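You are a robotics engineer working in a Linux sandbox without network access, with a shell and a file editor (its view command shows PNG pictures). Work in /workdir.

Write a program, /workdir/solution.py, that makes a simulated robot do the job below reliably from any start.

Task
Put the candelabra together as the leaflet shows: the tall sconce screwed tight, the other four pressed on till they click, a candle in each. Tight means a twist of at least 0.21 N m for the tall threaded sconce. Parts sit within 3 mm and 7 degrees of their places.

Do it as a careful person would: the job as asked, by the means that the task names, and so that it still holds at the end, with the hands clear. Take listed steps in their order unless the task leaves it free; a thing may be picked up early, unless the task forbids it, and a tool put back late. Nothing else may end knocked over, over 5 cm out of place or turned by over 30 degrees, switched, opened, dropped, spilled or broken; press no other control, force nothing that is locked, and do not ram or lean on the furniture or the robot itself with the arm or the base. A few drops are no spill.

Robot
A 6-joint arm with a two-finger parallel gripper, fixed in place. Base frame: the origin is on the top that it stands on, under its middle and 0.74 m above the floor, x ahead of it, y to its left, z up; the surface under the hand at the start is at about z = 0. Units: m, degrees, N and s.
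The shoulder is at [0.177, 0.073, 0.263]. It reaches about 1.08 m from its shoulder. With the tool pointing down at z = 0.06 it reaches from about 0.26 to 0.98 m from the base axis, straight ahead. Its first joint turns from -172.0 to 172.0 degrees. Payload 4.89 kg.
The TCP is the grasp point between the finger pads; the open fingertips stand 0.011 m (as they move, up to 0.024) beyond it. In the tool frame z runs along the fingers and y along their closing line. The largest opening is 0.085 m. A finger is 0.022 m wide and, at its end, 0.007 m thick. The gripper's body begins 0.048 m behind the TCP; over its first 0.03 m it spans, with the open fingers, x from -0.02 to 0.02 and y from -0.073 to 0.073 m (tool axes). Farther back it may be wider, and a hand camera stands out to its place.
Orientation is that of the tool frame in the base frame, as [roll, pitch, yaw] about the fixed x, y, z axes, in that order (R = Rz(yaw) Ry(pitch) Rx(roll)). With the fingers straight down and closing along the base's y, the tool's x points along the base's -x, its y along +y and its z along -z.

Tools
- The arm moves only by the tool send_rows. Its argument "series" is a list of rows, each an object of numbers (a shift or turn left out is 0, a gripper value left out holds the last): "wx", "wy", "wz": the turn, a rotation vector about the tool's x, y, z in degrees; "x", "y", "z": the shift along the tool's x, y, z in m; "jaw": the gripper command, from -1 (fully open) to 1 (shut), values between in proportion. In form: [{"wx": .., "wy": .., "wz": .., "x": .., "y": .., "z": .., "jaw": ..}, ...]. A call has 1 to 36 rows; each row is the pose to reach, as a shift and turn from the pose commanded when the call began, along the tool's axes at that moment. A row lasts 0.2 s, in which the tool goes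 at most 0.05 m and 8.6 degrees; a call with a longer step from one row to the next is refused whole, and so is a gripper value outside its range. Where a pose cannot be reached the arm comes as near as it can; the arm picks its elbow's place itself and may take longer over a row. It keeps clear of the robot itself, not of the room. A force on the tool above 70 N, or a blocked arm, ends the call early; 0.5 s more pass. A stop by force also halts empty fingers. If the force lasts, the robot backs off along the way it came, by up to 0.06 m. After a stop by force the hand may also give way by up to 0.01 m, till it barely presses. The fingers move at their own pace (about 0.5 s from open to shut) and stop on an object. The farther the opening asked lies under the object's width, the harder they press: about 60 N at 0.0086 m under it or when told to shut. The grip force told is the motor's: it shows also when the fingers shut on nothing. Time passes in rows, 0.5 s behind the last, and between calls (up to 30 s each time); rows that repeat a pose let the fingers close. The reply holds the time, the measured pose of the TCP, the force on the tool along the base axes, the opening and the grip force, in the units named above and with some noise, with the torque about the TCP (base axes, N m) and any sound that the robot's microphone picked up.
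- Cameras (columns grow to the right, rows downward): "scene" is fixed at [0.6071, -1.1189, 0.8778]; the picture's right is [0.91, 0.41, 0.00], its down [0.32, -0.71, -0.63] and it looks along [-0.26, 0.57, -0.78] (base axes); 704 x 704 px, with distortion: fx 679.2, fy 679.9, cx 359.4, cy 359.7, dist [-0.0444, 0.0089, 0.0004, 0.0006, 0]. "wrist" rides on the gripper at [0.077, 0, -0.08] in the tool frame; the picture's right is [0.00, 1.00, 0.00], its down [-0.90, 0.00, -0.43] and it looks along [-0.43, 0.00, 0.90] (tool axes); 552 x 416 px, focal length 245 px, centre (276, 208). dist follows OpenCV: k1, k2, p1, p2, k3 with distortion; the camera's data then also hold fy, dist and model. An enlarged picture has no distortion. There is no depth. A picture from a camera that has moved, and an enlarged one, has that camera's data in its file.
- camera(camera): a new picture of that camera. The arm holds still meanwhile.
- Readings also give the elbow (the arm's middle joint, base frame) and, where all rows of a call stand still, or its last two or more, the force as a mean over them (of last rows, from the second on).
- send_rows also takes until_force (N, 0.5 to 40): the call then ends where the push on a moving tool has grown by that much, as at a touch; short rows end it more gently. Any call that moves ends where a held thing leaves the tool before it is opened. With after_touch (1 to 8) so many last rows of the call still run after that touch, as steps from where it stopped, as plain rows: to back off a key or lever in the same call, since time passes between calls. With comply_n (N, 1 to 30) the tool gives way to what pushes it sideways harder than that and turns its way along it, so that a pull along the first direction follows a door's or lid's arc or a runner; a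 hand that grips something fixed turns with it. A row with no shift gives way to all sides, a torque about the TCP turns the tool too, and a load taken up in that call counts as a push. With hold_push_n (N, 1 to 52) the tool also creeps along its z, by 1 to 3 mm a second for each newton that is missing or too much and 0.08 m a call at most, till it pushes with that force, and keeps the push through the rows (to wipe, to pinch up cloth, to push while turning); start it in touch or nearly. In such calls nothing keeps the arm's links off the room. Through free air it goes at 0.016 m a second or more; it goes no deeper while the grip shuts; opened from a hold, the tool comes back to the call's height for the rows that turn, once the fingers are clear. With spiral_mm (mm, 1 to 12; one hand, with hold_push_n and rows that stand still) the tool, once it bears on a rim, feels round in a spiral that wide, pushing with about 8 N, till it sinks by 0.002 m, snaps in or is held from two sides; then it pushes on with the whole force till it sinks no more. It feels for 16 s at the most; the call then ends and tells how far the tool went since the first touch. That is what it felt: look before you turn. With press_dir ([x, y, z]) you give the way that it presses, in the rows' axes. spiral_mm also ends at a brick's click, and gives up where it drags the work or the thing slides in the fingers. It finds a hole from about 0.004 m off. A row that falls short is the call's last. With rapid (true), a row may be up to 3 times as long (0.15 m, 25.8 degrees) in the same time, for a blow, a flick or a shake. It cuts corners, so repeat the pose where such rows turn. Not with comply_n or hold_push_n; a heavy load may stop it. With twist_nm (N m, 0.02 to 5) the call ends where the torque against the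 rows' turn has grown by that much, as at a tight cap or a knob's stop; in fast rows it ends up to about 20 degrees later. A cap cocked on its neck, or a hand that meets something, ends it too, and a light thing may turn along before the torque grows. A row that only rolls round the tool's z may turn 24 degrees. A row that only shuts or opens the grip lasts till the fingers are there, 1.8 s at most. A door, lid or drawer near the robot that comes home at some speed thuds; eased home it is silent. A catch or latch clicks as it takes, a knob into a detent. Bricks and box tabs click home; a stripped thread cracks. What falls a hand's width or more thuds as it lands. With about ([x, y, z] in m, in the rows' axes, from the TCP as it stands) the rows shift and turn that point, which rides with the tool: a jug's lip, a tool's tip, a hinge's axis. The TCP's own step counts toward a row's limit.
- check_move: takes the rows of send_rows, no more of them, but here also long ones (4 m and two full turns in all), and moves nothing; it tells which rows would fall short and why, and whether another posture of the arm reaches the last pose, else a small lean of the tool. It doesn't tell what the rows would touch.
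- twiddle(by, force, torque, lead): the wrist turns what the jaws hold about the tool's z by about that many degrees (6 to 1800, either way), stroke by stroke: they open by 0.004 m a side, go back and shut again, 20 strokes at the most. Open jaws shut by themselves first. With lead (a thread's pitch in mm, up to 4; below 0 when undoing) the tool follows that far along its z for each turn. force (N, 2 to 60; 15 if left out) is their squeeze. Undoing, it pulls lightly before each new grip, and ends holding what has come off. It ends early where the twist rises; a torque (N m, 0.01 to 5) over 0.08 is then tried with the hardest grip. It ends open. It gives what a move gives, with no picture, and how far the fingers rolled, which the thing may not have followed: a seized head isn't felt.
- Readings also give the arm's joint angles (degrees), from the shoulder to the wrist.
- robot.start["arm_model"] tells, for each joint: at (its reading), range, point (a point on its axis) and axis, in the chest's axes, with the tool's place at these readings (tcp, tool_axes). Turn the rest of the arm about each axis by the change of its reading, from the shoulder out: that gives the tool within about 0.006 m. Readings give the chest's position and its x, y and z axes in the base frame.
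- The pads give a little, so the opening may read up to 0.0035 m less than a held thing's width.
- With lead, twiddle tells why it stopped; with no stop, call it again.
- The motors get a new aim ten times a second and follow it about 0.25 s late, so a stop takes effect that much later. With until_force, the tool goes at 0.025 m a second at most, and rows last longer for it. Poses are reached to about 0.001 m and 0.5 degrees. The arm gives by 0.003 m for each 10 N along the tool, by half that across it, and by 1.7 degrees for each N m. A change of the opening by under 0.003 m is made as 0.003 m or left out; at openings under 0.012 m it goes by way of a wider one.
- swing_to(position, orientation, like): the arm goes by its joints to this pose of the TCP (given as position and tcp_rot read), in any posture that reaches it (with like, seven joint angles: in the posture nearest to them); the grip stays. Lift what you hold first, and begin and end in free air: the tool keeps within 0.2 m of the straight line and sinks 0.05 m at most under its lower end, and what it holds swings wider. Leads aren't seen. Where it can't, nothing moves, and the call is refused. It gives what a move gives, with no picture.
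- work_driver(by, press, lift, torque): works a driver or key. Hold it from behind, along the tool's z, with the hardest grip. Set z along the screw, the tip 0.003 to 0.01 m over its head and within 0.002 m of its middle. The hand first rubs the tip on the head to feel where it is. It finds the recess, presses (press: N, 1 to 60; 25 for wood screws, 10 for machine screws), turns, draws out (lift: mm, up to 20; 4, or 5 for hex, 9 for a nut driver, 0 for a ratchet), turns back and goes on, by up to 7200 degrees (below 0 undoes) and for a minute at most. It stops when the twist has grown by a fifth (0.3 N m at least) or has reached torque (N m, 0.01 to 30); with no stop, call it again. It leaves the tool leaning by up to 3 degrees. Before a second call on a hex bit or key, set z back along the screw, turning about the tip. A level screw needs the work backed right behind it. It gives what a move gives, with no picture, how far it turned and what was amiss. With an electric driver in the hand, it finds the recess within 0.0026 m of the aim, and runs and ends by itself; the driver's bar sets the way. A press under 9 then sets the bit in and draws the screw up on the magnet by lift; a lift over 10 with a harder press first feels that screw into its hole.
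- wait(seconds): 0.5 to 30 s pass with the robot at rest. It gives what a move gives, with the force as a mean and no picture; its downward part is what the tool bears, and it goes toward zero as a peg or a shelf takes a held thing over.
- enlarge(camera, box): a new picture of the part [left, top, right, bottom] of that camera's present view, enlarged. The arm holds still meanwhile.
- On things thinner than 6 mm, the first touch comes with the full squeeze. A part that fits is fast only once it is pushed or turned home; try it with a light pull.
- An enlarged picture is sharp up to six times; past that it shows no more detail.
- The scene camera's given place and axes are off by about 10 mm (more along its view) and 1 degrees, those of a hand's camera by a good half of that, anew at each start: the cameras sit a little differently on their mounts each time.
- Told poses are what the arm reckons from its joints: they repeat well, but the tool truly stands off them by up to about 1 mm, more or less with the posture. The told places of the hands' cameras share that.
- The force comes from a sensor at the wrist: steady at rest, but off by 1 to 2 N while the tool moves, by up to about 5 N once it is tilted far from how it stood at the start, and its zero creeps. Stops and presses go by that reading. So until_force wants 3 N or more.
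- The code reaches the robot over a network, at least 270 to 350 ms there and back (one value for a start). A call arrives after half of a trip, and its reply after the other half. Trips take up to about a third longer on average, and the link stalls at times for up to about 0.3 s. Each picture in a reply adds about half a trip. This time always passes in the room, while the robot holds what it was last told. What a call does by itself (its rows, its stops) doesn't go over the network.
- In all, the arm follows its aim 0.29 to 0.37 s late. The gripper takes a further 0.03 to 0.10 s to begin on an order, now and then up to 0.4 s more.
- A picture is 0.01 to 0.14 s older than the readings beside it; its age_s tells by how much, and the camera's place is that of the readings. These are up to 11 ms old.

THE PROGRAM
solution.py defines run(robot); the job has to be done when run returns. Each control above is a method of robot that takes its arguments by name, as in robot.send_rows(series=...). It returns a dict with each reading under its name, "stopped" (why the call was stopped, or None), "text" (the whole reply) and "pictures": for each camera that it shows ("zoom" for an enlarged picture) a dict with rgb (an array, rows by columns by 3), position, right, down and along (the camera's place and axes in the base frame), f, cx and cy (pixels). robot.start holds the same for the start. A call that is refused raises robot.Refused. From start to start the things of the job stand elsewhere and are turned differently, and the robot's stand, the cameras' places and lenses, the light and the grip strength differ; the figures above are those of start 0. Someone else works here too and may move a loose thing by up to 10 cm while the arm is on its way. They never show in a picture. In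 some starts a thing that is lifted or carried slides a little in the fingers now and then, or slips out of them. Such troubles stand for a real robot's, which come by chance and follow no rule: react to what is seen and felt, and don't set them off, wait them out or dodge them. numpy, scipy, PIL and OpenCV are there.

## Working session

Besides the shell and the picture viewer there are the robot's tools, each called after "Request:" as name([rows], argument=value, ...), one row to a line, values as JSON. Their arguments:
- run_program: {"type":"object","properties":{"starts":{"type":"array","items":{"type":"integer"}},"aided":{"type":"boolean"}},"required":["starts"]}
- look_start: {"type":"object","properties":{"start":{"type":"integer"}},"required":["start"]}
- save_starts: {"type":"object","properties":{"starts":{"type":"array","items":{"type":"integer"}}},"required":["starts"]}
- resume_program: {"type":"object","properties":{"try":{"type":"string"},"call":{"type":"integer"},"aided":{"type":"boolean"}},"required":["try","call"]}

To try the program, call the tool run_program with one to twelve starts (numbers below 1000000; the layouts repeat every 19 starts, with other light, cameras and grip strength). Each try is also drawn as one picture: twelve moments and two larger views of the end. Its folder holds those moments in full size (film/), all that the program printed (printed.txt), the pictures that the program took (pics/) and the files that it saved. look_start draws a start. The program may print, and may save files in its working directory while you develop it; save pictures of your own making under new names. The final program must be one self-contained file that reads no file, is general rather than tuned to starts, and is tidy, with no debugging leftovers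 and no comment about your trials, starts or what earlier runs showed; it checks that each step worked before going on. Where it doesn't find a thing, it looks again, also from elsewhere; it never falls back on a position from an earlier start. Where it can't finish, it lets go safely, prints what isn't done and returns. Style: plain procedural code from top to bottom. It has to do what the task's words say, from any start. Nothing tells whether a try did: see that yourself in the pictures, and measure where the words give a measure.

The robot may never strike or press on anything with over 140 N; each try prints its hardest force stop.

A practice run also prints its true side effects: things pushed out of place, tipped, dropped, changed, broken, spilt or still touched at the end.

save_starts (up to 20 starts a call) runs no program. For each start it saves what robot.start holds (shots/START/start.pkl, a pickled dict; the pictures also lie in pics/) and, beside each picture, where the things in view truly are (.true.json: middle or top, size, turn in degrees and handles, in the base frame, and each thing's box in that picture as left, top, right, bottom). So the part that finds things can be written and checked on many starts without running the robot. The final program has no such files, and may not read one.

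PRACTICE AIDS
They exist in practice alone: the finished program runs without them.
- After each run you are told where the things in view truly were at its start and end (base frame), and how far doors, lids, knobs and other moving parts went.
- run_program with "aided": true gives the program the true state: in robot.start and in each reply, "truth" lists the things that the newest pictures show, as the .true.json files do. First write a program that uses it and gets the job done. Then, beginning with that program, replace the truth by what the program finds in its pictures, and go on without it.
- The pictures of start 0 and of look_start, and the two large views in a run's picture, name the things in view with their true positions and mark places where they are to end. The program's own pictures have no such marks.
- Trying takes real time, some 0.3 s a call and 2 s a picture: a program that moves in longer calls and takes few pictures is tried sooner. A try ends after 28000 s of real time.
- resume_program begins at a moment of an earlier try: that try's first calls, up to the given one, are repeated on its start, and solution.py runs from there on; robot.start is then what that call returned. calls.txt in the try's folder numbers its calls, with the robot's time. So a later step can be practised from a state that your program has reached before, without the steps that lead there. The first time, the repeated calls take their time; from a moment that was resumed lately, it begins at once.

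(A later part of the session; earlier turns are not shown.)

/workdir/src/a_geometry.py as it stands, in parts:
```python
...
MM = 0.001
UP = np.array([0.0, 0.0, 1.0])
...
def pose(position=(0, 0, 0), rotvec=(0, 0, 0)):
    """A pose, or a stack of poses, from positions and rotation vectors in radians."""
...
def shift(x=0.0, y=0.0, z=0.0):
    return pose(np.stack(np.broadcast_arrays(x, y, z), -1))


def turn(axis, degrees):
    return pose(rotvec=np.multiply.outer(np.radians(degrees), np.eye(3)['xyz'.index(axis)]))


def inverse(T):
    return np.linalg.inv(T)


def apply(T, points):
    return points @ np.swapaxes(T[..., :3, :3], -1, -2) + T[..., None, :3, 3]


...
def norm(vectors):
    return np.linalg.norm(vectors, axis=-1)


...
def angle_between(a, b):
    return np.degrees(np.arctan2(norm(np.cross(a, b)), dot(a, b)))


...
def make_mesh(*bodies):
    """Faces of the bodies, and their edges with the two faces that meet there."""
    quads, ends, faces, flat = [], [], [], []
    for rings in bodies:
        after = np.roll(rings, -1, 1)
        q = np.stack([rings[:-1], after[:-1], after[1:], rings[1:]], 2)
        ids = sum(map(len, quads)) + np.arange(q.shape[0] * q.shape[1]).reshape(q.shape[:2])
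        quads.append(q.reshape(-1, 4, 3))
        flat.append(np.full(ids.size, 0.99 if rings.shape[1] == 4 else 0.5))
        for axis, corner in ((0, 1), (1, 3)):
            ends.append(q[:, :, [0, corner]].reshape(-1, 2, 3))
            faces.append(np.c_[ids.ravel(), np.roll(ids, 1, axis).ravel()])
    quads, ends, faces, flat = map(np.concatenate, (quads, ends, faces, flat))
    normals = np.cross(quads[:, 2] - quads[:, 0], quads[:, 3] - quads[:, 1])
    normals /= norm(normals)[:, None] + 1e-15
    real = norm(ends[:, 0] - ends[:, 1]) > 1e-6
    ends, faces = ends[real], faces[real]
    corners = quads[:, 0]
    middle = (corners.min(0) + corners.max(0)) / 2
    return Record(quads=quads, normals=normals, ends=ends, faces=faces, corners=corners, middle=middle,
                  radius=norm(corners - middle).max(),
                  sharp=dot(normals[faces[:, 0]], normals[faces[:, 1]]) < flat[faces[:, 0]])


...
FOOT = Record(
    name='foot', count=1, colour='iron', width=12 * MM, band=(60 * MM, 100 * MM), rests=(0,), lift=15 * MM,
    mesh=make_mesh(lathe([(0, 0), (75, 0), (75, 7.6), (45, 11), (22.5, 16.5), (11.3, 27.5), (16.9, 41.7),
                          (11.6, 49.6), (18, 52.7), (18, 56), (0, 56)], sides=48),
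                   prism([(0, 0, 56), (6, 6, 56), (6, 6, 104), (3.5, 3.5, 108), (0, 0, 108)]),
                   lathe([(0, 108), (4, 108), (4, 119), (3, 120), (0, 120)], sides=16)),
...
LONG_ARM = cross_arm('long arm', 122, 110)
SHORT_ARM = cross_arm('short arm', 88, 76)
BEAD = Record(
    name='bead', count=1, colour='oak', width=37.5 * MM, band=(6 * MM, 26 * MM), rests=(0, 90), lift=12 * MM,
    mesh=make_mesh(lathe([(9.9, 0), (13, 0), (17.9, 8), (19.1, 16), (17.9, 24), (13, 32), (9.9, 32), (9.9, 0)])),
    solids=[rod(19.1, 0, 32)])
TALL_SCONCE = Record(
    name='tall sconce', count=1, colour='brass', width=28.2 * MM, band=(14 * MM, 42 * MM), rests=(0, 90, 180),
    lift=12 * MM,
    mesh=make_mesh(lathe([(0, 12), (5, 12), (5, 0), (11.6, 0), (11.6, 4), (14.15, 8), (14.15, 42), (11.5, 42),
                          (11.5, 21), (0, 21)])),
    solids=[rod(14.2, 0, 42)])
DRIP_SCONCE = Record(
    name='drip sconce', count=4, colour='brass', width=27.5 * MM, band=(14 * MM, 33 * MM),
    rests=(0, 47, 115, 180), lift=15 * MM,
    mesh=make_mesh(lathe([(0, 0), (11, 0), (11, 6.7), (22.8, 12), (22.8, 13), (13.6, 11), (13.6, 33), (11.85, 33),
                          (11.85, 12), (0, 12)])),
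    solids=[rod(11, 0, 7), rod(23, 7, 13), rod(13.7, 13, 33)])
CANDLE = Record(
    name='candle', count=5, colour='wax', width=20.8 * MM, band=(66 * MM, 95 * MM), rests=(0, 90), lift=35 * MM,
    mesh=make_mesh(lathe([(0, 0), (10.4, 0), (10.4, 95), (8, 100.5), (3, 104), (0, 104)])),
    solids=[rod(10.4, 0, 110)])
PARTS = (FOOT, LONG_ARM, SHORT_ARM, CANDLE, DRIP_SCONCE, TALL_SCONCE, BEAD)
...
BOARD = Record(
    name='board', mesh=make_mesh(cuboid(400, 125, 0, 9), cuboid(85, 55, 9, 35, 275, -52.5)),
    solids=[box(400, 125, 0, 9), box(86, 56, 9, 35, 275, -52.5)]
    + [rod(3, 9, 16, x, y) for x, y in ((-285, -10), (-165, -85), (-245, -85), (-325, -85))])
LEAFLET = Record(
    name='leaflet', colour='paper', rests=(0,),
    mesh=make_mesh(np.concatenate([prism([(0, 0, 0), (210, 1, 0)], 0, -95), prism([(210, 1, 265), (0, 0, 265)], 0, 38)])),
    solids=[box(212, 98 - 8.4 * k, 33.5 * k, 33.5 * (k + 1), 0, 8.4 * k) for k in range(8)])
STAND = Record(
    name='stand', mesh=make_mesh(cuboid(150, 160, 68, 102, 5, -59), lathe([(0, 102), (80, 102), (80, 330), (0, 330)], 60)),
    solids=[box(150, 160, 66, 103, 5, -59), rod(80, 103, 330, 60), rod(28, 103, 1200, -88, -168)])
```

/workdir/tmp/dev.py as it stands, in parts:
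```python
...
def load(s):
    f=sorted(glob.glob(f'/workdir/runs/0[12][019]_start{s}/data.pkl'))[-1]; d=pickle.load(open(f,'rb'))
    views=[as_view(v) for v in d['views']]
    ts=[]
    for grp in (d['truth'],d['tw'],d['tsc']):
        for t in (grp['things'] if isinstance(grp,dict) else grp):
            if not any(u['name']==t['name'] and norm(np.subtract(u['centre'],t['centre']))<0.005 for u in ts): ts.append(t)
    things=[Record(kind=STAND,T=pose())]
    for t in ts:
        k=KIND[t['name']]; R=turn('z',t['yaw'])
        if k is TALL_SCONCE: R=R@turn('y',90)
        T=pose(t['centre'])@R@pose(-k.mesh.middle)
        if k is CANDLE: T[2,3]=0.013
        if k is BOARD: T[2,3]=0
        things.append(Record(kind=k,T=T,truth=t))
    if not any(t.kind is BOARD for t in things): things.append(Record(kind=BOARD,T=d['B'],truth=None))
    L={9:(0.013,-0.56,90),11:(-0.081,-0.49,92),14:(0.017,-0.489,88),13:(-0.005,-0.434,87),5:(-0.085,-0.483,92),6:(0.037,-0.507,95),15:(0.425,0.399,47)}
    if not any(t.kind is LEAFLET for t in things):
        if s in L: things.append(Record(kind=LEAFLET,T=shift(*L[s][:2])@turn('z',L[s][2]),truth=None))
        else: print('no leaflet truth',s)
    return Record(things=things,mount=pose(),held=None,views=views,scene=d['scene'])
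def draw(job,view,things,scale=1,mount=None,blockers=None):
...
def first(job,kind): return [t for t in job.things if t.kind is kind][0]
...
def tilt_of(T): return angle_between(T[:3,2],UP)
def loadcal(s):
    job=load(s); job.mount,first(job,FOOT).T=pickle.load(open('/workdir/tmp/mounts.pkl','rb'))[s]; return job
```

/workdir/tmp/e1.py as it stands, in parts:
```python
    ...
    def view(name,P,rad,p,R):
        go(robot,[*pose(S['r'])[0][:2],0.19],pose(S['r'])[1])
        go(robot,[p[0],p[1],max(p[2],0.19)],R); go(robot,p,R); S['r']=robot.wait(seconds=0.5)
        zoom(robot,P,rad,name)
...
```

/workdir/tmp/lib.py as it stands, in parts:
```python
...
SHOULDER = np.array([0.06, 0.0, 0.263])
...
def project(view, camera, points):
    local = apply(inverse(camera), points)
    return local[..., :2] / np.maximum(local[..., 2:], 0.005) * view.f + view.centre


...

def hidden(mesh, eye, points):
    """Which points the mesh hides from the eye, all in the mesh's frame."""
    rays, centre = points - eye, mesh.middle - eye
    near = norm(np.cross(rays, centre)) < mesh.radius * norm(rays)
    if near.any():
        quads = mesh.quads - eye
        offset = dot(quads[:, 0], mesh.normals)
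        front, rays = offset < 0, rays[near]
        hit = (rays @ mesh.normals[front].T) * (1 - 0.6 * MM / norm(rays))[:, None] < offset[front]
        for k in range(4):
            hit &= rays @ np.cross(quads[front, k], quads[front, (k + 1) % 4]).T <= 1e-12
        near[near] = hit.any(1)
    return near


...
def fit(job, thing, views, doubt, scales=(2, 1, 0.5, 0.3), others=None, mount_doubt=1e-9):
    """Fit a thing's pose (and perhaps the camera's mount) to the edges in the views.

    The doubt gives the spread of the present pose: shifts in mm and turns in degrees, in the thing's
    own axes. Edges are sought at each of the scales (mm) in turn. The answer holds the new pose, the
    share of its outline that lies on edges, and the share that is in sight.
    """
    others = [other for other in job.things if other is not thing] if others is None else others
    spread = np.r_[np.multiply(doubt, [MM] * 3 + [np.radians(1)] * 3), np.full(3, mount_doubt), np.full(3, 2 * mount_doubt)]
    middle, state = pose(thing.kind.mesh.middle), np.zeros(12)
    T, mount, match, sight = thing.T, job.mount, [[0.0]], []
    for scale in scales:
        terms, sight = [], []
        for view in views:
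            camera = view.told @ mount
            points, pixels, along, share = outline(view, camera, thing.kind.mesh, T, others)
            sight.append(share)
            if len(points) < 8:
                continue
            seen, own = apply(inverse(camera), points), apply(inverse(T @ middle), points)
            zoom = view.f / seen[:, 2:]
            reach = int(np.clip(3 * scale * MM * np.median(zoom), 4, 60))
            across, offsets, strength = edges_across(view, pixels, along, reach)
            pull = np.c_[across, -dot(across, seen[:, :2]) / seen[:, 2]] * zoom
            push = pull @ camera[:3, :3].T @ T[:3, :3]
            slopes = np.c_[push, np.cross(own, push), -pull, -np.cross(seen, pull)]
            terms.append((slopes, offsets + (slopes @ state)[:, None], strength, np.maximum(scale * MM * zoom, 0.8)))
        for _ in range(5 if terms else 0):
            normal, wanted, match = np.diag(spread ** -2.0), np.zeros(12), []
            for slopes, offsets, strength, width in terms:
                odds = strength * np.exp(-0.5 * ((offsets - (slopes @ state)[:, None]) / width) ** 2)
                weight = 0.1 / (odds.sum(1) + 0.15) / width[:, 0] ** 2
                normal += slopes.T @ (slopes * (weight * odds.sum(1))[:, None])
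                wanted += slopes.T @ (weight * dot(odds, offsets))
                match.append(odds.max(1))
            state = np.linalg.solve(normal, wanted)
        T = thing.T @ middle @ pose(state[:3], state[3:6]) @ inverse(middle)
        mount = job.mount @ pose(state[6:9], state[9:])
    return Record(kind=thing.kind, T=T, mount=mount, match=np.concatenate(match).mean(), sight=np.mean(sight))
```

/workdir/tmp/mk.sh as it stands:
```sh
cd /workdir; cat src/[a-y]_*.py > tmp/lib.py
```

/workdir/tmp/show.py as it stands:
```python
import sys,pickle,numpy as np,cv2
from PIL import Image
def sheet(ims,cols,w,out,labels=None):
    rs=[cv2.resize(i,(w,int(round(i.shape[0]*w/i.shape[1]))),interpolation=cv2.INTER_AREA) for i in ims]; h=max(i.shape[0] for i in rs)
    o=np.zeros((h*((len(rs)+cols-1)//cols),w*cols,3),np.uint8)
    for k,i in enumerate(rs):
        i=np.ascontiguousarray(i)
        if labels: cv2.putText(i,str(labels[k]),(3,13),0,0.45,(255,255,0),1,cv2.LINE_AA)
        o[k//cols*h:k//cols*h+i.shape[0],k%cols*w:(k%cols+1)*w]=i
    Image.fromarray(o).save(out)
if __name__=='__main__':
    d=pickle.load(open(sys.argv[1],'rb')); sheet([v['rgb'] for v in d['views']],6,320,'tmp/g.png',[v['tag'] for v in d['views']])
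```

View /workdir/tmp/g.png

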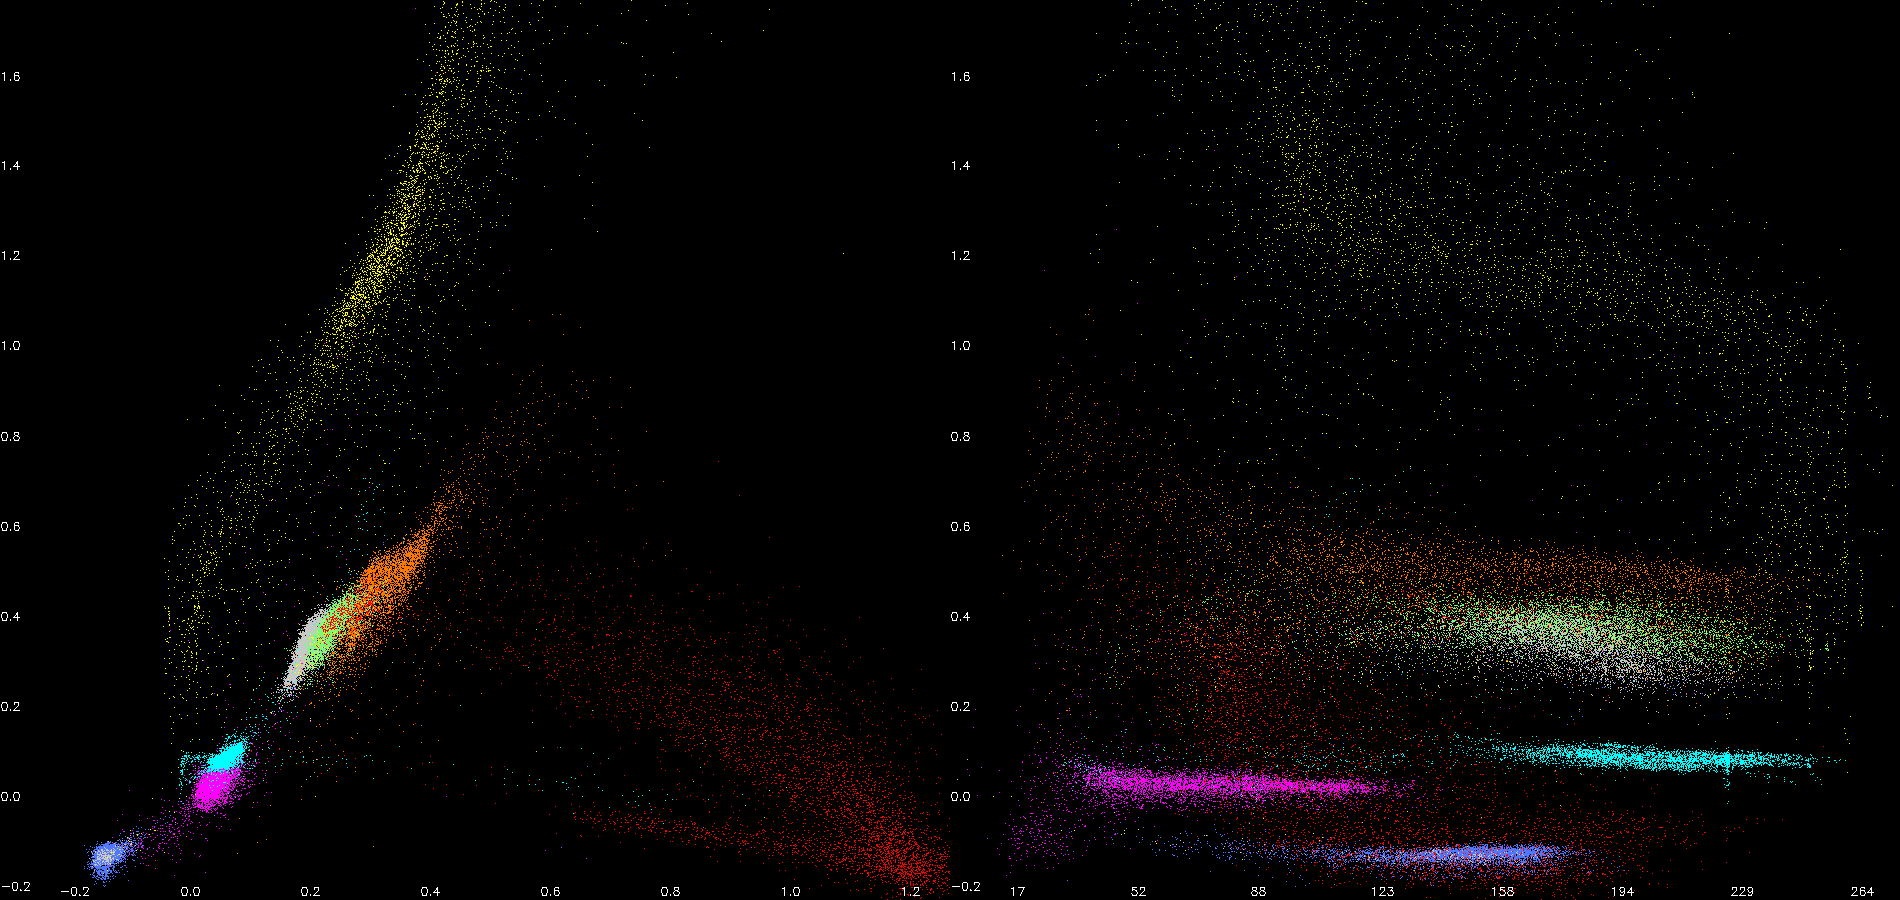

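```bash
cd /workdir && python - <<'E'
p='src/a_geometry.py'; s=open(p).read()
s=s.replace("""                  radius=norm(corners - middle).max(),
""","""                  radius=norm(corners - middle).max(), round=bodies[0].shape[1] > 4,
                  bands=[rings[k:k + 2].reshape(-1, 3) for rings in bodies for k in range(len(rings) - 1)],
""")
s=s.replace("""    name='board', mesh=""","""    name='board', colour='felt', rests=(0,), mesh=""")
open(p,'w').write(s)
p='src/d_measure.py'; s=open(p).read()
s=s.replace('''    The doubt gives the spread of the present pose: shifts in mm and turns in degrees, in the thing's
    own axes. Edges are sought at each of the scales (mm) in turn. The answer holds the new pose, the
    share of its outline that lies on edges, and the share that is in sight.
''','''    The doubt is the spread of the present pose: sideways and in height (mm), in tilt and in heading
    (degrees). Edges are sought at each of the scales (mm) in turn. The answer holds the new pose, the
    share of its outline that lies on edges, and the share that is in sight.
''')
s=s.replace('''    spread = np.r_[np.multiply(doubt, [MM] * 3 + [np.radians(1)] * 3), np.full(3, mount_doubt), np.full(3, 2 * mount_doubt)]
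    middle, state = pose(thing.kind.mesh.middle), np.zeros(12)
''','''    spread = np.repeat([*np.multiply(doubt[:2], MM), *np.radians(doubt[2:]), mount_doubt, 2 * mount_doubt],
                       [2, 1, 2, 1, 3, 3])
    middle, state = middle_of(thing), np.zeros(12)
''')
s=s.replace("seen, own = apply(inverse(camera), points), apply(inverse(T @ middle), points)","seen, lever = apply(inverse(camera), points), points - middle - state[:3]")
s=s.replace("""            push = pull @ camera[:3, :3].T @ T[:3, :3]
            slopes = np.c_[push, np.cross(own, push),""","""            push = pull @ camera[:3, :3].T
            slopes = np.c_[push, np.cross(lever, push),""")
s=s.replace("T = thing.T @ middle @ pose(state[:3], state[3:6]) @ inverse(middle)","T = pose(middle + state[:3], state[3:6]) @ pose(-middle) @ thing.T")
s=s.replace('''def hidden(mesh''','''def middle_of(thing):
    return apply(thing.T, thing.kind.mesh.middle)[0]


def hidden(mesh''')
open(p,'w').write(s)
E
cat > src/e_find.py <<'E'


# ---------------------------------------------------------------- finding

FELT = np.array([120.0, 136.0, 153.0])


def colour_masks(job, view):
    """Which pixels show which material, once the picture is balanced on the felt."""
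    rgb = view.smooth * job.balance
    red, yellow = np.moveaxis(-np.diff(np.log(rgb + 4)), 2, 0)
    grey, light = (np.abs(red - 0.045) < 0.1) & (np.abs(yellow - 0.055) < 0.115), rgb.max(2) > 140
    brass = (red > -0.06) & (yellow > 1.5 * red + 0.22)
    wax = (red > 0.55) & (yellow < red - 0.3)
    timber = ~brass & ~wax & (yellow > 0.2) & (yellow > 0.9 * red)
    return {'felt': (red < -0.055) & (yellow < -0.04), 'iron': grey & ~light, 'paper': grey & light, 'brass': brass,
            'wax': wax, 'oak': timber & (red > 0.275), 'wood': timber & (red <= 0.275)}


def cast(eye, points, height):
    """Where the lines from the eye through the points meet a level plane."""
    rays = points - eye
    return eye + rays * (height - eye[2]) / np.minimum(rays[..., 2:], -1e-6)


def paint(shape, outlines):
    canvas = np.zeros(shape, np.uint8)
    for pixels in outlines:
        cv2.fillConvexPoly(canvas, cv2.convexHull(np.int32(8 * np.clip(pixels, -20000, 20000))), 1, cv2.LINE_8, 3)
    return canvas


def silhouette(job, view, thing, bands=None):
    camera = view.told @ job.mount
    bands = [apply(thing.T, band) for band in bands or thing.kind.mesh.bands]
    return paint(view.rgb.shape[:2], [project(view, camera, band) for band in bands
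                                      if ((band - camera[:3, 3]) @ camera[:3, 2] > 0.01).any()])


def covered(job, view, *besides):
    """The pixels taken up by the hand and the known things, the flat of the board aside."""
    return np.max([silhouette(job, view, thing, thing.kind.mesh.bands[3:] if thing.kind is BOARD else None)
                   for thing in [view.hand, *job.things] if not any(thing is other for other in besides)], 0)


def top_under(job, points):
    """The height of the table, the felt or the rack under the points."""
    height = np.zeros(points.shape[:-1])
    for board in things_of(job, BOARD):
        local = (points - board.T[:3, 3]) @ board.T[:3, :3]
        for solid in BOARD.solids[:2]:
            height = np.where((np.abs(local - solid[:3]) < solid[3:6])[..., :2].all(-1), solid[2] + solid[5], height)
    return height


def things_of(job, kind):
    return [thing for thing in job.things if thing.kind is kind]


def rest_poses(kind, tilt, headings):
    """Poses of a kind at rest on a level top, its middle over the origin."""
    T = turn('y', tilt) @ pose(-kind.mesh.middle)
    return turn('z', headings) @ shift(z=-apply(T, kind.mesh.corners)[:, 2].min()) @ T


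def guesses(job, view, kind, evidence, near):
    """Rest poses near a point's line of sight whose outlines best take in the evidence, best first."""
    camera = view.told @ job.mount
    eye, mesh = camera[:3, 3], kind.mesh
    cell = max(1.2 * MM, mesh.radius / 50)
    half = int(1.5 * mesh.radius / cell) + 4
    wide = half + int(mesh.radius / cell)
    x, y = np.meshgrid(*[np.arange(-wide, wide + 1) * cell] * 2)
    found = []
    for tilt in kind.rests:
        step = 360 if mesh.round and tilt % 180 == 0 else min(15, np.degrees(0.012 / mesh.radius))
        rests = rest_poses(kind, tilt, np.arange(0, 360, step))
        rise = apply(rests[0], mesh.middle)[0, 2]
        top = float(top_under(job, cast(eye, near, rise)))
        centre = cast(eye, near, top + rise)
        pixels = project(view, camera, centre + np.dstack([x, y, 0 * x])).astype(np.float32)
        chart = cv2.remap(evidence, pixels, None, cv2.INTER_LINEAR)
        for T in pose(centre - rise * UP) @ rests:
            shadows = [(cast(eye, apply(T, band), centre[2]) - centre)[:, :2] / cell + half for band in mesh.bands]
            inside = paint((2 * half + 1,) * 2, shadows)
            around = cv2.dilate(inside, np.ones((7, 7), np.uint8)) - inside
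            scores = (cv2.matchTemplate(chart, np.float32(inside / inside.sum()), cv2.TM_CCORR)
                      - cv2.matchTemplate(np.maximum(chart, 0), np.float32(around / around.sum()), cv2.TM_CCORR) / 2)
            _, score, _, cells = cv2.minMaxLoc(scores)
            moved = centre + np.r_[(np.array(cells) + half - wide) * cell, 0]
            moved = cast(eye, moved, rise + top_under(job, moved))
            found.append(Record(kind=kind, T=pose(moved - centre) @ T, score=score))
    found.sort(key=lambda guess: -guess.score)
    best = []
    for guess in found:
        axis = 2 if mesh.round else 0
        if guess.score > max(0.2, found[0].score - 0.2) and all(
                angle_between(guess.T[:3, axis], other.T[:3, axis]) > 35 for other in best):
            best.append(guess)
    return best[:6]


def evidence_of(mask, unknown):
    return np.float32(np.where(unknown, 0, np.where(mask, 1, -1)))


def discover(job, view, masks, kinds):
    """Add to the model the things of these kinds, all of one colour, that the view shows anew."""
    camera = view.told @ job.mount
    per_metre = view.f * -camera[2, 2] / camera[2, 3]
    margin = cv2.getStructuringElement(cv2.MORPH_ELLIPSE, (2 * int(0.003 * per_metre) + 3,) * 2)
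    unknown = cv2.dilate(covered(job, view), margin)
    left = np.uint8(masks[kinds[0].colour]) & (1 - unknown)
    for _ in range(12):
        _, depth, _, seed = cv2.minMaxLoc(cv2.distanceTransform(np.pad(left, 1), cv2.DIST_L2, 3)[1:-1, 1:-1])
        if depth < 0.003 * per_metre:
            break
        near = apply(camera, np.r_[(seed - view.centre) / view.f, 1])[0]
        evidence = evidence_of(masks[kinds[0].colour], unknown)
        fits = []
        if in_work_area(job, cast(camera[:3, 3], near, 0)):
            for guess in [guess for kind in kinds for guess in guesses(job, view, kind, evidence, near)]:
                size = max(1, guess.kind.mesh.radius / 0.08)
                doubt = (4 * size, 3, 6, 8) if guess.kind in PARTS else (30, 1, 0.1, 3)
                fits.append(fit(job, guess, [view], doubt, [3 * size, 1.5 * size, size, 0.7 * size]))
                fits[-1].score = guess.score
        best = max(fits, key=lambda found: found.match + found.score, default=None)
        if DEBUG: DEBUG(view, seed, fits)
        if best and best.match > 0.42 and best.score > 0.35 and best.sight > 0.6:
            job.things.append(Record(kind=best.kind, T=best.T, parent=None))
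            unknown |= cv2.dilate(silhouette(job, view, best), margin)
        left &= 1 - unknown
        cv2.circle(left, seed, int(2 * depth + 0.01 * per_metre), 0, -1)


def in_work_area(job, point):
    return norm((point - SHOULDER)[:2]) < 1.25 and all(norm((point - board.T[:3, 3])[:2]) < 0.75 for board in things_of(job, BOARD))

DEBUG = None
E
sh tmp/mk.sh; sed -i 's/return Record(things=things,mount=pose(),/return Record(things=things,mount=pose(),balance=1.0,/' tmp/dev.py
cat > tmp/t8.py <<'E'
from dev import *
import lib
def dbg(view,seed,fits):
    b=sorted(fits,key=lambda f:-f.match-f.score)[:3]
    LOG.append('    %s %s'%(seed,' | '.join('%s t%.0f m%.2f s%.2f v%.2f'%(f.kind.name,tilt_of(f.T),f.match,f.score,f.sight) for f in b)))
lib.DEBUG=dbg
for s in map(int,sys.argv[1:]):
    job=loadcal(s); truth=job.things; job.things=[t for t in truth if t.kind in (STAND,BOARD,LEAFLET,FOOT,CANDLE)]
    S=pickle.load(open('tmp/cols.pkl','rb')); job.balance=FELT/np.median(S[s,'felt'],0); LOG=[]; t0=time.time()
    for v in job.views:
        if v.tag!='tile': continue
        m=colour_masks(job,v); LOG.append('  tile')
        for kinds in ((FOOT,LONG_ARM,SHORT_ARM),(CANDLE,),(DRIP_SCONCE,TALL_SCONCE),(BEAD,)): discover(job,v,m,kinds)
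    out=[]; used=set()
    for t in truth:
        if t.kind in (LONG_ARM,SHORT_ARM,DRIP_SCONCE,TALL_SCONCE,BEAD):
            c=[(norm(middle_of(u)-middle_of(t)),k) for k,u in enumerate(job.things) if u.kind is t.kind]
            if c and min(c)[0]<0.02: used.add(min(c)[1]); out.append('%s %.1f t%.0f'%(t.kind.name[:5],min(c)[0]*1000,tilt_of(job.things[min(c)[1]].T)))
            else: out.append('MISSING '+t.kind.name)
    extra=[(u.kind.name,middle_of(u)) for k,u in enumerate(job.things) if k not in used and hasattr(u,'parent')]
    print(s,'%.1fs'%(time.time()-t0),', '.join(out),'EXTRA' if extra else '',extra or '')
    if len(sys.argv)<4: print('\n'.join(LOG))
E
python tmp/t8.py 1 13
```

```text
1 10.1s long  0.8 t2, short 1.7 t3, MISSING bead, drip  0.6 t0, drip  1.8 t3, MISSING drip sconce, drip  8.9 t119, tall  1.0 t90 EXTRA [('tall sconce', array([ 0.44, -0.78,  0.01]))]
  tile
    (288, 69) long arm t2 m0.86 s0.68 v0.92 | long arm t2 m0.86 s0.67 v0.91 | short arm t4 m0.68 s0.65 v0.95
    (505, 171) 
    (233, 230) drip sconce t0 m0.75 s0.97 v1.00 | drip sconce t177 m0.78 s0.94 v1.00 | drip sconce t40 m0.48 s0.88 v1.00
    (310, 378) drip sconce t50 m0.39 s0.81 v1.00 | tall sconce t177 m0.43 s0.74 v1.00 | drip sconce t51 m0.36 s0.80 v1.00
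    (236, 399) tall sconce t91 m0.47 s0.80 v0.73 | tall sconce t90 m0.40 s0.79 v0.68 | drip sconce t44 m0.40 s0.75 v0.62
    (425, 362) tall sconce t90 m0.73 s0.59 v1.00 | tall sconce t90 m0.51 s0.57 v1.00 | tall sconce t176 m0.33 s0.63 v0.96
    (357, 307) bead t1 m0.75 s0.31 v1.00 | bead t86 m0.55 s0.28 v1.00 | bead t88 m0.49 s0.30 v1.00
    (347, 331) bead t1 m0.73 s0.30 v1.00 | bead t88 m0.52 s0.29 v1.00 | bead t91 m0.51 s0.29 v1.00
  tile
    (476, 14) 
    (28, 188) 
    (195, 31) 
    (175, 49) 
    (194, 403) tall sconce t89 m0.46 s0.63 v0.56 | tall sconce t90 m0.47 s0.62 v0.59 | drip sconce t116 m0.51 s0.58 v0.49
    (490, 28) 
    (135, 368) 
    (155, 356) 
  tile
    (143, 185) short arm t3 m0.86 s0.62 v0.98 | short arm t3 m0.86 s0.59 v0.91 | long arm t2 m0.79 s0.42 v0.73
    (15, 212) 
  tile
  tile
    (185, 360) drip sconce t3 m0.60 s0.93 v1.00 | drip sconce t114 m0.43 s0.80 v1.00 | tall sconce t89 m0.42 s0.77 v1.00
    (58, 286) drip sconce t119 m0.43 s0.49 v1.00 | drip sconce t119 m0.35 s0.54 v1.00 | drip sconce t46 m0.31 s0.55 v1.00
    (124, 335) 
  tile
    (492, 356) 
    (356, 394) 
    (368, 345) 
    (308, 412) 
    (421, 251) long arm t1 m0.08 s0.56 v0.97 | long arm t1 m0.07 s0.56 v0.96 | long arm t3 m0.09 s0.55 v1.00
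    (297, 392) 
    (284, 413) 
    (143, 395) 
    (199, 405) 
    (198, 83) drip sconce t0 m0.74 s0.21 v0.81 | drip sconce t120 m0.67 s0.21 v0.93 | tall sconce t6 m0.65 s0.22 v0.88
    (85, 56) 
    (181, 63) drip sconce t0 m0.75 s0.21 v0.81 | drip sconce t120 m0.67 s0.22 v0.93 | tall sconce t6 m0.61 s0.22 v0.87
    (203, 108) drip sconce t0 m0.75 s0.21 v0.81 | drip sconce t121 m0.63 s0.21 v0.88 | tall sconce t6 m0.62 s0.21 v0.87
    (97, 377) 
    (57, 365) bead t90 m0.10 s0.47 v1.00 | bead t90 m0.10 s0.47 v1.00 | bead t90 m0.10 s0.45 v1.00
    (166, 375) 
    (220, 390) 
    (7, 380) 
    (22, 404) 
    (248, 399) 
    (127, 370) 
    (106, 407) 
    (77, 410) 
    (46, 404) 
    (66, 390) 
13 14.2s long  2.1 t2, short 2.0 t1, MISSING bead, drip  2.2 t180, drip  1.9 t1, drip  3.0 t1, MISSING drip sconce, tall  2.3 t91 EXTRA [('tall sconce', array([ 0.33, -0.57,  0.03]))]
  tile
    (192, 15) long arm t2 m0.75 s0.63 v0.84 | long arm t2 m0.75 s0.58 v0.83 | short arm t6 m0.64 s0.65 v0.89
    (479, 61) drip sconce t1 m0.72 s0.94 v1.00 | drip sconce t177 m0.64 s0.88 v1.00 | drip sconce t51 m0.41 s0.91 v1.00
    (422, 199) drip sconce t1 m0.71 s0.87 v1.00 | drip sconce t179 m0.71 s0.84 v1.00 | drip sconce t120 m0.60 s0.87 v1.00
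    (316, 211) drip sconce t180 m0.77 s0.73 v1.00 | drip sconce t0 m0.68 s0.79 v1.00 | drip sconce t127 m0.56 s0.79 v1.00
    (12, 378) bead t91 m0.18 s0.54 v0.62 | bead t90 m0.20 s0.52 v0.74 | bead t90 m0.18 s0.54 v0.54
    (307, 40) bead t2 m0.74 s0.24 v1.00 | bead t85 m0.53 s0.22 v1.00 | bead t95 m0.53 s0.22 v1.00
    (33, 405) bead t90 m0.18 s0.58 v0.66 | bead t90 m0.17 s0.58 v0.74 | bead t90 m0.16 s0.58 v0.75
    (5, 410) bead t91 m0.10 s0.50 v0.63 | bead t90 m0.02 s0.51 v0.56 | bead t90 m0.02 s0.51 v0.55
    (275, 58) bead t2 m0.74 s0.25 v1.00 | bead t86 m0.53 s0.23 v1.00 | bead t91 m0.51 s0.23 v1.00
    (281, 31) bead t2 m0.74 s0.26 v1.00 | bead t85 m0.53 s0.24 v1.00 | bead t95 m0.52 s0.24 v1.00
    (489, 408) 
    (453, 411) 
    (427, 411) 
    (296, 65) bead t2 m0.74 s0.24 v1.00 | bead t86 m0.52 s0.22 v1.00 | bead t88 m0.51 s0.23 v1.00
  tile
    (118, 268) 
    (260, 19) 
    (152, 30) 
    (148, 57) 
    (374, 344) tall sconce t175 m0.61 s0.75 v0.98 | tall sconce t3 m0.54 s0.75 v1.00 | drip sconce t45 m0.43 s0.83 v1.00
    (256, 7) 
    (267, 398) bead t1 m0.81 s0.22 v0.46 | bead t89 m0.63 s0.23 v0.60 | bead t90 m0.55 s0.23 v0.57
    (288, 412) bead t1 m0.81 s0.22 v0.46 | bead t89 m0.62 s0.23 v0.60 | bead t90 m0.55 s0.23 v0.57
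  tile
    (256, 61) short arm t1 m0.09 s0.48 v0.76 | short arm t1 m0.08 s0.48 v0.77 | long arm t1 m0.28 s0.26 v0.37
    (340, 61) short arm t2 m0.25 s0.38 v0.57 | short arm t1 m0.09 s0.48 v0.76 | short arm t2 m0.21 s0.35 v0.53
    (389, 15) short arm t2 m0.20 s0.38 v0.62 | short arm t1 m0.09 s0.48 v0.77 | short arm t1 m0.09 s0.47 v0.76
    (224, 244) short arm t1 m0.61 s0.63 v0.95 | short arm t1 m0.62 s0.59 v0.97
    (124, 376) 
    (122, 395) 
    (266, 244) tall sconce t91 m0.83 s0.59 v1.00 | tall sconce t91 m0.60 s0.59 v1.00 | tall sconce t1 m0.28 s0.67 v1.00
  tile
    (177, 11) 
  tile
    (101, 250) tall sconce t3 m0.49 s0.22 v0.83 | tall sconce t179 m0.41 s0.23 v0.82
  tile
    (514, 381) 
    (420, 404) 
    (383, 407) long arm t1 m0.04 s0.74 v0.69 | long arm t2 m0.04 s0.74 v0.72 | short arm t1 m0.05 s0.69 v0.69
    (358, 410) long arm t0 m0.07 s0.73 v0.72 | long arm t0 m0.07 s0.72 v0.73 | short arm t1 m0.05 s0.68 v0.69
    (7, 7) 
    (37, 405) bead t90 m0.02 s0.29 v0.61 | bead t90 m0.02 s0.29 v0.53 | bead t0 m0.04 s0.26 v0.34
    (116, 411) 
    (86, 413) 
    (151, 413) 
```

```bash
cd /workdir && cat >> tmp/dev.py <<'E'
COL={'felt':(60,90,200),'iron':(255,0,255),'paper':(0,255,255),'brass':(255,255,0),'wax':(255,0,0),'oak':(255,128,0),'wood':(150,150,150)}
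def maskim(job,v):
    im=np.zeros_like(v.rgb)
    for k,m in colour_masks(job,v).items():
        if k in COL: im[m]=COL[k]
    return im
def bal(job,s): job.balance=FELT/np.median(pickle.load(open('/workdir/tmp/cols.pkl','rb'))[s,'felt'],0)
E
cat > tmp/t9.py <<'E'
from dev import *
ims=[]
for s,ks in ((1,(0,5)),(13,(0,1)),(4,(0,)),(15,(0,))):
    job=loadcal(s); bal(job,s); vs=[v for v in job.views if v.tag=='tile']
    for k in ks: ims+=[vs[k].rgb,maskim(job,vs[k])]
sheet(ims,4,500,'tmp/g.png')
E
python tmp/t9.py
```

```text
no leaflet truth 4
```

View /workdir/tmp/g.png

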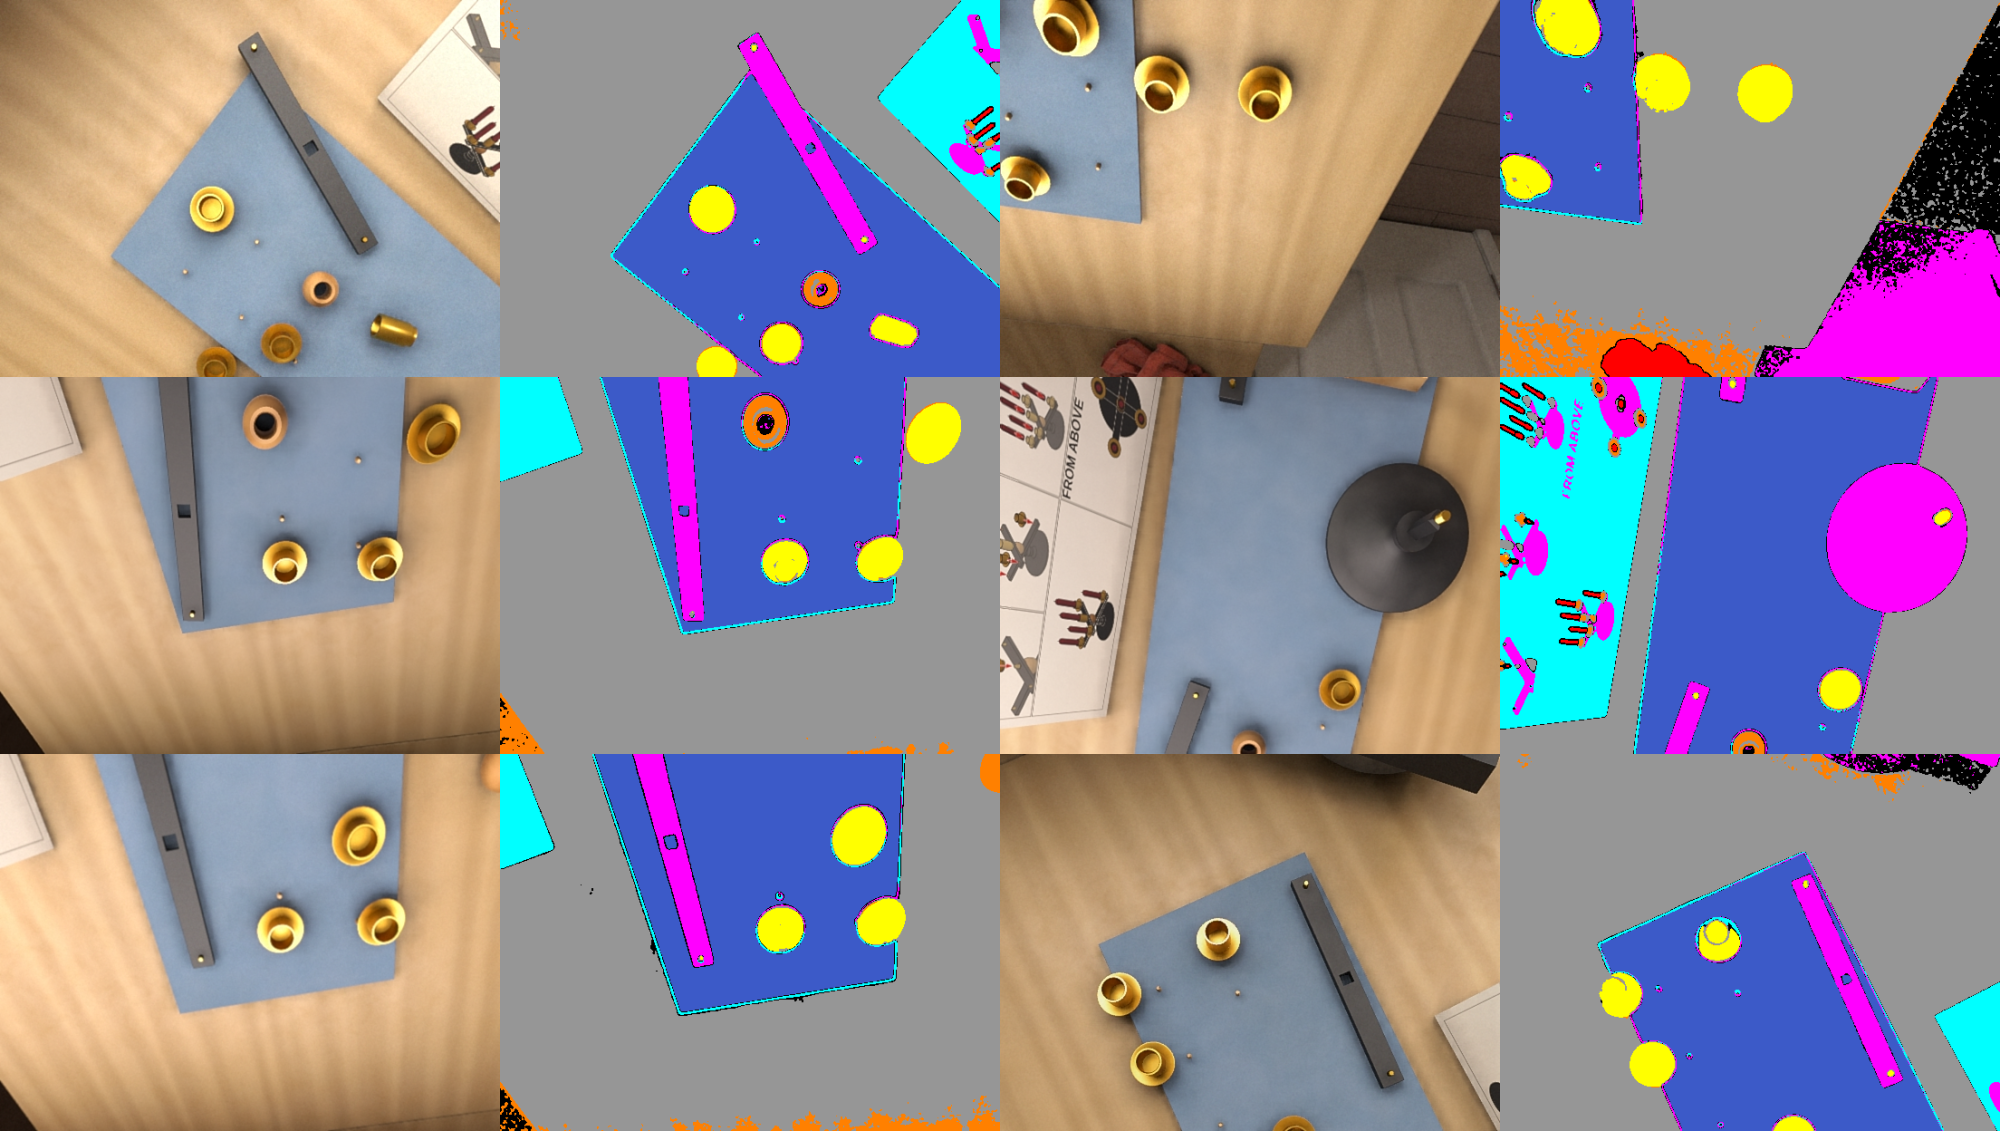

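```bash
cd /workdir && python - <<'E'
p='src/e_find.py'; s=open(p).read()
a=s.index("def guesses("); b=s.index("def in_work_area")
s=s[:a]+'''def guesses(job, view, kind, evidence, near):
    """For each way to rest, the pose near a point's line of sight whose outline best takes in the evidence.

    Poses that have a heading come twice, since the outline may be much the same turned end for end.
    """
    camera = view.told @ job.mount
    eye, mesh = camera[:3, 3], kind.mesh
    cell = max(1.2 * MM, mesh.radius / 50)
    half = int(1.5 * mesh.radius / cell) + 4
    wide = half + int(mesh.radius / cell)
    x, y = np.meshgrid(*[np.arange(-wide, wide + 1) * cell] * 2)
    best = []
    for tilt in kind.rests:
        step = 360 if mesh.round and tilt % 180 == 0 else min(15, np.degrees(0.012 / mesh.radius))
        headings = np.arange(0, 360, step)
        rests = rest_poses(kind, tilt, headings)
        rise = apply(rests[0], mesh.middle)[0, 2]
        centre = cast(eye, near, rise + top_under(job, cast(eye, near, rise)))
        pixels = project(view, camera, centre + np.dstack([x, y, 0 * x])).astype(np.float32)
        chart = cv2.remap(evidence, pixels, None, cv2.INTER_LINEAR)
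        found = []
        for T in pose(centre - rise * UP) @ rests:
            shadows = [(cast(eye, apply(T, band), centre[2]) - centre)[:, :2] / cell + half for band in mesh.bands]
            inside = paint((2 * half + 1,) * 2, shadows)
            around = cv2.dilate(inside, np.ones((7, 7), np.uint8)) - inside
            scores = (cv2.matchTemplate(chart, np.float32(inside / inside.sum()), cv2.TM_CCORR)
                      - cv2.matchTemplate(np.maximum(chart, 0), np.float32(around / around.sum()), cv2.TM_CCORR))
            _, score, _, cells = cv2.minMaxLoc(scores)
            moved = centre + np.r_[(np.array(cells) + half - wide) * cell, 0]
            moved = cast(eye, moved, rise + top_under(job, moved))
            found.append(Record(kind=kind, T=pose(moved - centre) @ T, score=score))
        scores = np.array([guess.score for guess in found])
        about = np.cos(np.radians(headings - headings[scores.argmax()])) < 0
        best += [found[k] for k in {scores.argmax(), np.where(about, scores, scores - 9).argmax()}]
    return best


def identify(job, views, masks, kinds, near, unknown, others):
    """The thing of one of these kinds that best explains the views near a point, or None."""
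    evidence = np.float32(np.where(unknown, 0, 2 * masks[kinds[0].colour] - (masks['bare'] | masks[kinds[0].colour]) * 1))
    found = [guess for kind in kinds for guess in guesses(job, views[-1], kind, evidence, near)]
    top, fits = max(guess.score for guess in found), []
    for guess in found:
        if guess.score > max(0.3, top - 0.2):
            size = max(1, guess.kind.mesh.radius / 0.08)
            doubt = (4 * size, 3, 6, 8) if guess.kind in PARTS else (30, 1, 0.1, 3)
            fits.append(fit(job, guess, views, doubt, size * np.array([3, 1.5, 0.8, 0.5]), others))
            fits[-1].score = guess.score
    if DEBUG: DEBUG(views[-1], near, fits)
    best = max(fits, key=lambda found: found.match + found.score, default=None)
    return best if best and best.match > 0.42 else None


def discover(job, view, masks, kinds):
    """Add to the model the things of these kinds, all of one colour, that the view shows anew."""
    camera = view.told @ job.mount
    per_metre = view.f * -camera[2, 2] / camera[2, 3]
    margin = cv2.getStructuringElement(cv2.MORPH_ELLIPSE, (2 * int(0.003 * per_metre) + 3,) * 2)
    unknown = cv2.dilate(covered(job, view), margin)
    left = np.uint8(masks[kinds[0].colour]) & (1 - unknown)
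    for _ in range(12):
        _, depth, _, seed = cv2.minMaxLoc(cv2.distanceTransform(np.pad(left, 1), cv2.DIST_L2, 3)[1:-1, 1:-1])
        if depth < 0.003 * per_metre:
            break
        near = apply(camera, np.r_[(seed - view.centre) / view.f, 1])[0]
        if in_work_area(job, cast(camera[:3, 3], near, 0)):
            found = identify(job, [view], masks, kinds, near, unknown, job.things)
            if found and found.sight > 0.75:
                job.things.append(Record(kind=found.kind, T=found.T, parent=None))
            if found:
                unknown |= cv2.dilate(silhouette(job, view, found), margin)
        left &= 1 - unknown
        cv2.circle(left, seed, int(2 * depth + 0.01 * per_metre), 0, -1)


'''+s[b:]
s=s.replace('''    return {'felt': (red < -0.055) & (yellow < -0.04), 'iron': grey & ~light, 'paper': grey & light, 'brass': brass,
            'wax': wax, 'oak': timber & (red > 0.275), 'wood': timber & (red <= 0.275)}''','''    felt, oak = (red < -0.055) & (yellow < -0.04), timber & (red > 0.275)
    return {'felt': felt, 'iron': grey & ~light, 'paper': grey & light, 'brass': brass, 'wax': wax, 'oak': oak,
            'bare': felt | timber & ~oak}''')
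s=s.replace("evidence = np.float32(np.where(unknown, 0, 2 * masks[kinds[0].colour] - (masks['bare'] | masks[kinds[0].colour]) * 1))","evidence = np.select([unknown > 0, masks[kinds[0].colour], masks['bare']], [0, 1, -1]).astype(np.float32)")
open(p,'w').write(s)
E
sh tmp/mk.sh; sed -i "s/'wood':(150/'bare':(150/" tmp/dev.py; sed -i "s/'    %s %s'%(seed,/'    %s %s'%(seed.round(2),/" tmp/t8.py; python tmp/t8.py `seq 0 18`
```

```text
no leaflet truth 0
0 16.5s long  1.8 t0, short 0.7 t6, bead 0.4 t1, drip  1.1 t0, drip  0.9 t0, drip  1.1 t0, drip  1.2 t2, tall  1.4 t89  
1 9.0s long  0.5 t4, short 1.7 t4, bead 0.6 t0, drip  1.2 t176, drip  1.8 t3, drip  1.0 t2, drip  1.5 t1, tall  1.1 t90  
no leaflet truth 2
2 12.7s long  0.6 t2, short 2.1 t1, bead 1.1 t2, drip  1.7 t179, drip  3.1 t179, drip  2.3 t2, drip  2.0 t1, tall  2.0 t92  
no leaflet truth 3
3 8.2s long  0.7 t6, short 1.6 t2, bead 0.9 t2, drip  2.6 t179, drip  3.7 t179, drip  1.3 t1, drip  4.4 t179, tall  1.5 t90  
no leaflet truth 4
4 16.2s MISSING long arm, short 2.2 t1, bead 1.7 t3, drip  1.3 t179, drip  2.1 t178, drip  1.6 t179, drip  1.9 t3, tall  1.5 t90 EXTRA [('short arm', array([ 0.21, -0.74,  0.02]))]
5 3.9s long  1.9 t1, short 1.5 t2, bead 1.2 t0, drip  1.9 t1, drip  2.2 t2, drip  1.8 t1, drip  1.4 t0, tall  5.4 t102  
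6 5.9s long  1.0 t1, short 0.5 t6, bead 1.1 t2, drip  3.8 t179, drip  2.3 t2, drip  2.4 t178, drip  2.4 t3, tall  1.4 t89  
7 4.0s long  2.2 t1, short 1.9 t4, bead 1.3 t1, drip  4.0 t179, drip  2.1 t1, drip  1.4 t1, drip  1.1 t1, tall  1.5 t90  
8 7.7s long  1.0 t4, short 2.1 t1, bead 0.4 t2, drip  2.8 t180, drip  1.6 t179, drip  2.1 t2, drip  1.5 t1, tall  1.7 t89  
9 4.9s long  1.7 t1, short 0.8 t5, bead 1.4 t1, drip  2.0 t179, drip  1.7 t2, drip  1.8 t1, drip  1.8 t1, tall  1.4 t91  
10 5.6s long  1.9 t1, short 0.5 t4, bead 0.8 t1, drip  1.3 t1, drip  1.0 t1, drip  1.4 t2, drip  1.2 t0, tall  1.6 t90  
11 5.2s long  1.0 t4, short 1.1 t1, bead 1.0 t2, drip  1.3 t179, drip  2.2 t179, drip  1.3 t1, drip  1.2 t0, tall  1.5 t90  
12 6.1s long  0.6 t1, short 0.4 t6, bead 0.7 t1, drip  0.4 t0, drip  0.5 t1, drip  0.9 t1, drip  1.2 t1, tall  1.1 t90  
13 13.9s long  2.5 t2, short 2.0 t1, bead 1.6 t2, drip  2.2 t180, drip  1.9 t1, drip  3.0 t1, drip  2.4 t1, tall  2.3 t91  
14 3.9s long  1.0 t5, short 1.6 t1, bead 0.6 t2, drip  3.2 t180, drip  1.9 t1, drip  3.0 t178, drip  1.3 t1, tall  1.4 t90  
15 8.0s long  0.8 t2, short 2.4 t1, bead 1.4 t2, drip  2.9 t180, drip  2.5 t180, drip  1.4 t179, drip  1.5 t1, tall  1.5 t90  
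16 5.0s long  1.7 t2, short 1.5 t4, bead 1.0 t1, drip  3.2 t180, drip  1.7 t1, drip  1.2 t41, drip  1.9 t1, tall  1.0 t91  
17 4.7s long  1.3 t1, short 1.5 t5, bead 1.2 t1, drip  0.7 t1, drip  0.9 t1, drip  0.6 t1, drip  0.7 t1, tall  1.4 t88  
18 3.6s long  1.2 t2, MISSING short arm, bead 0.9 t0, drip  0.7 t1, drip  1.4 t2, drip  1.4 t0, MISSING drip sconce, MISSING tall sconce  
```

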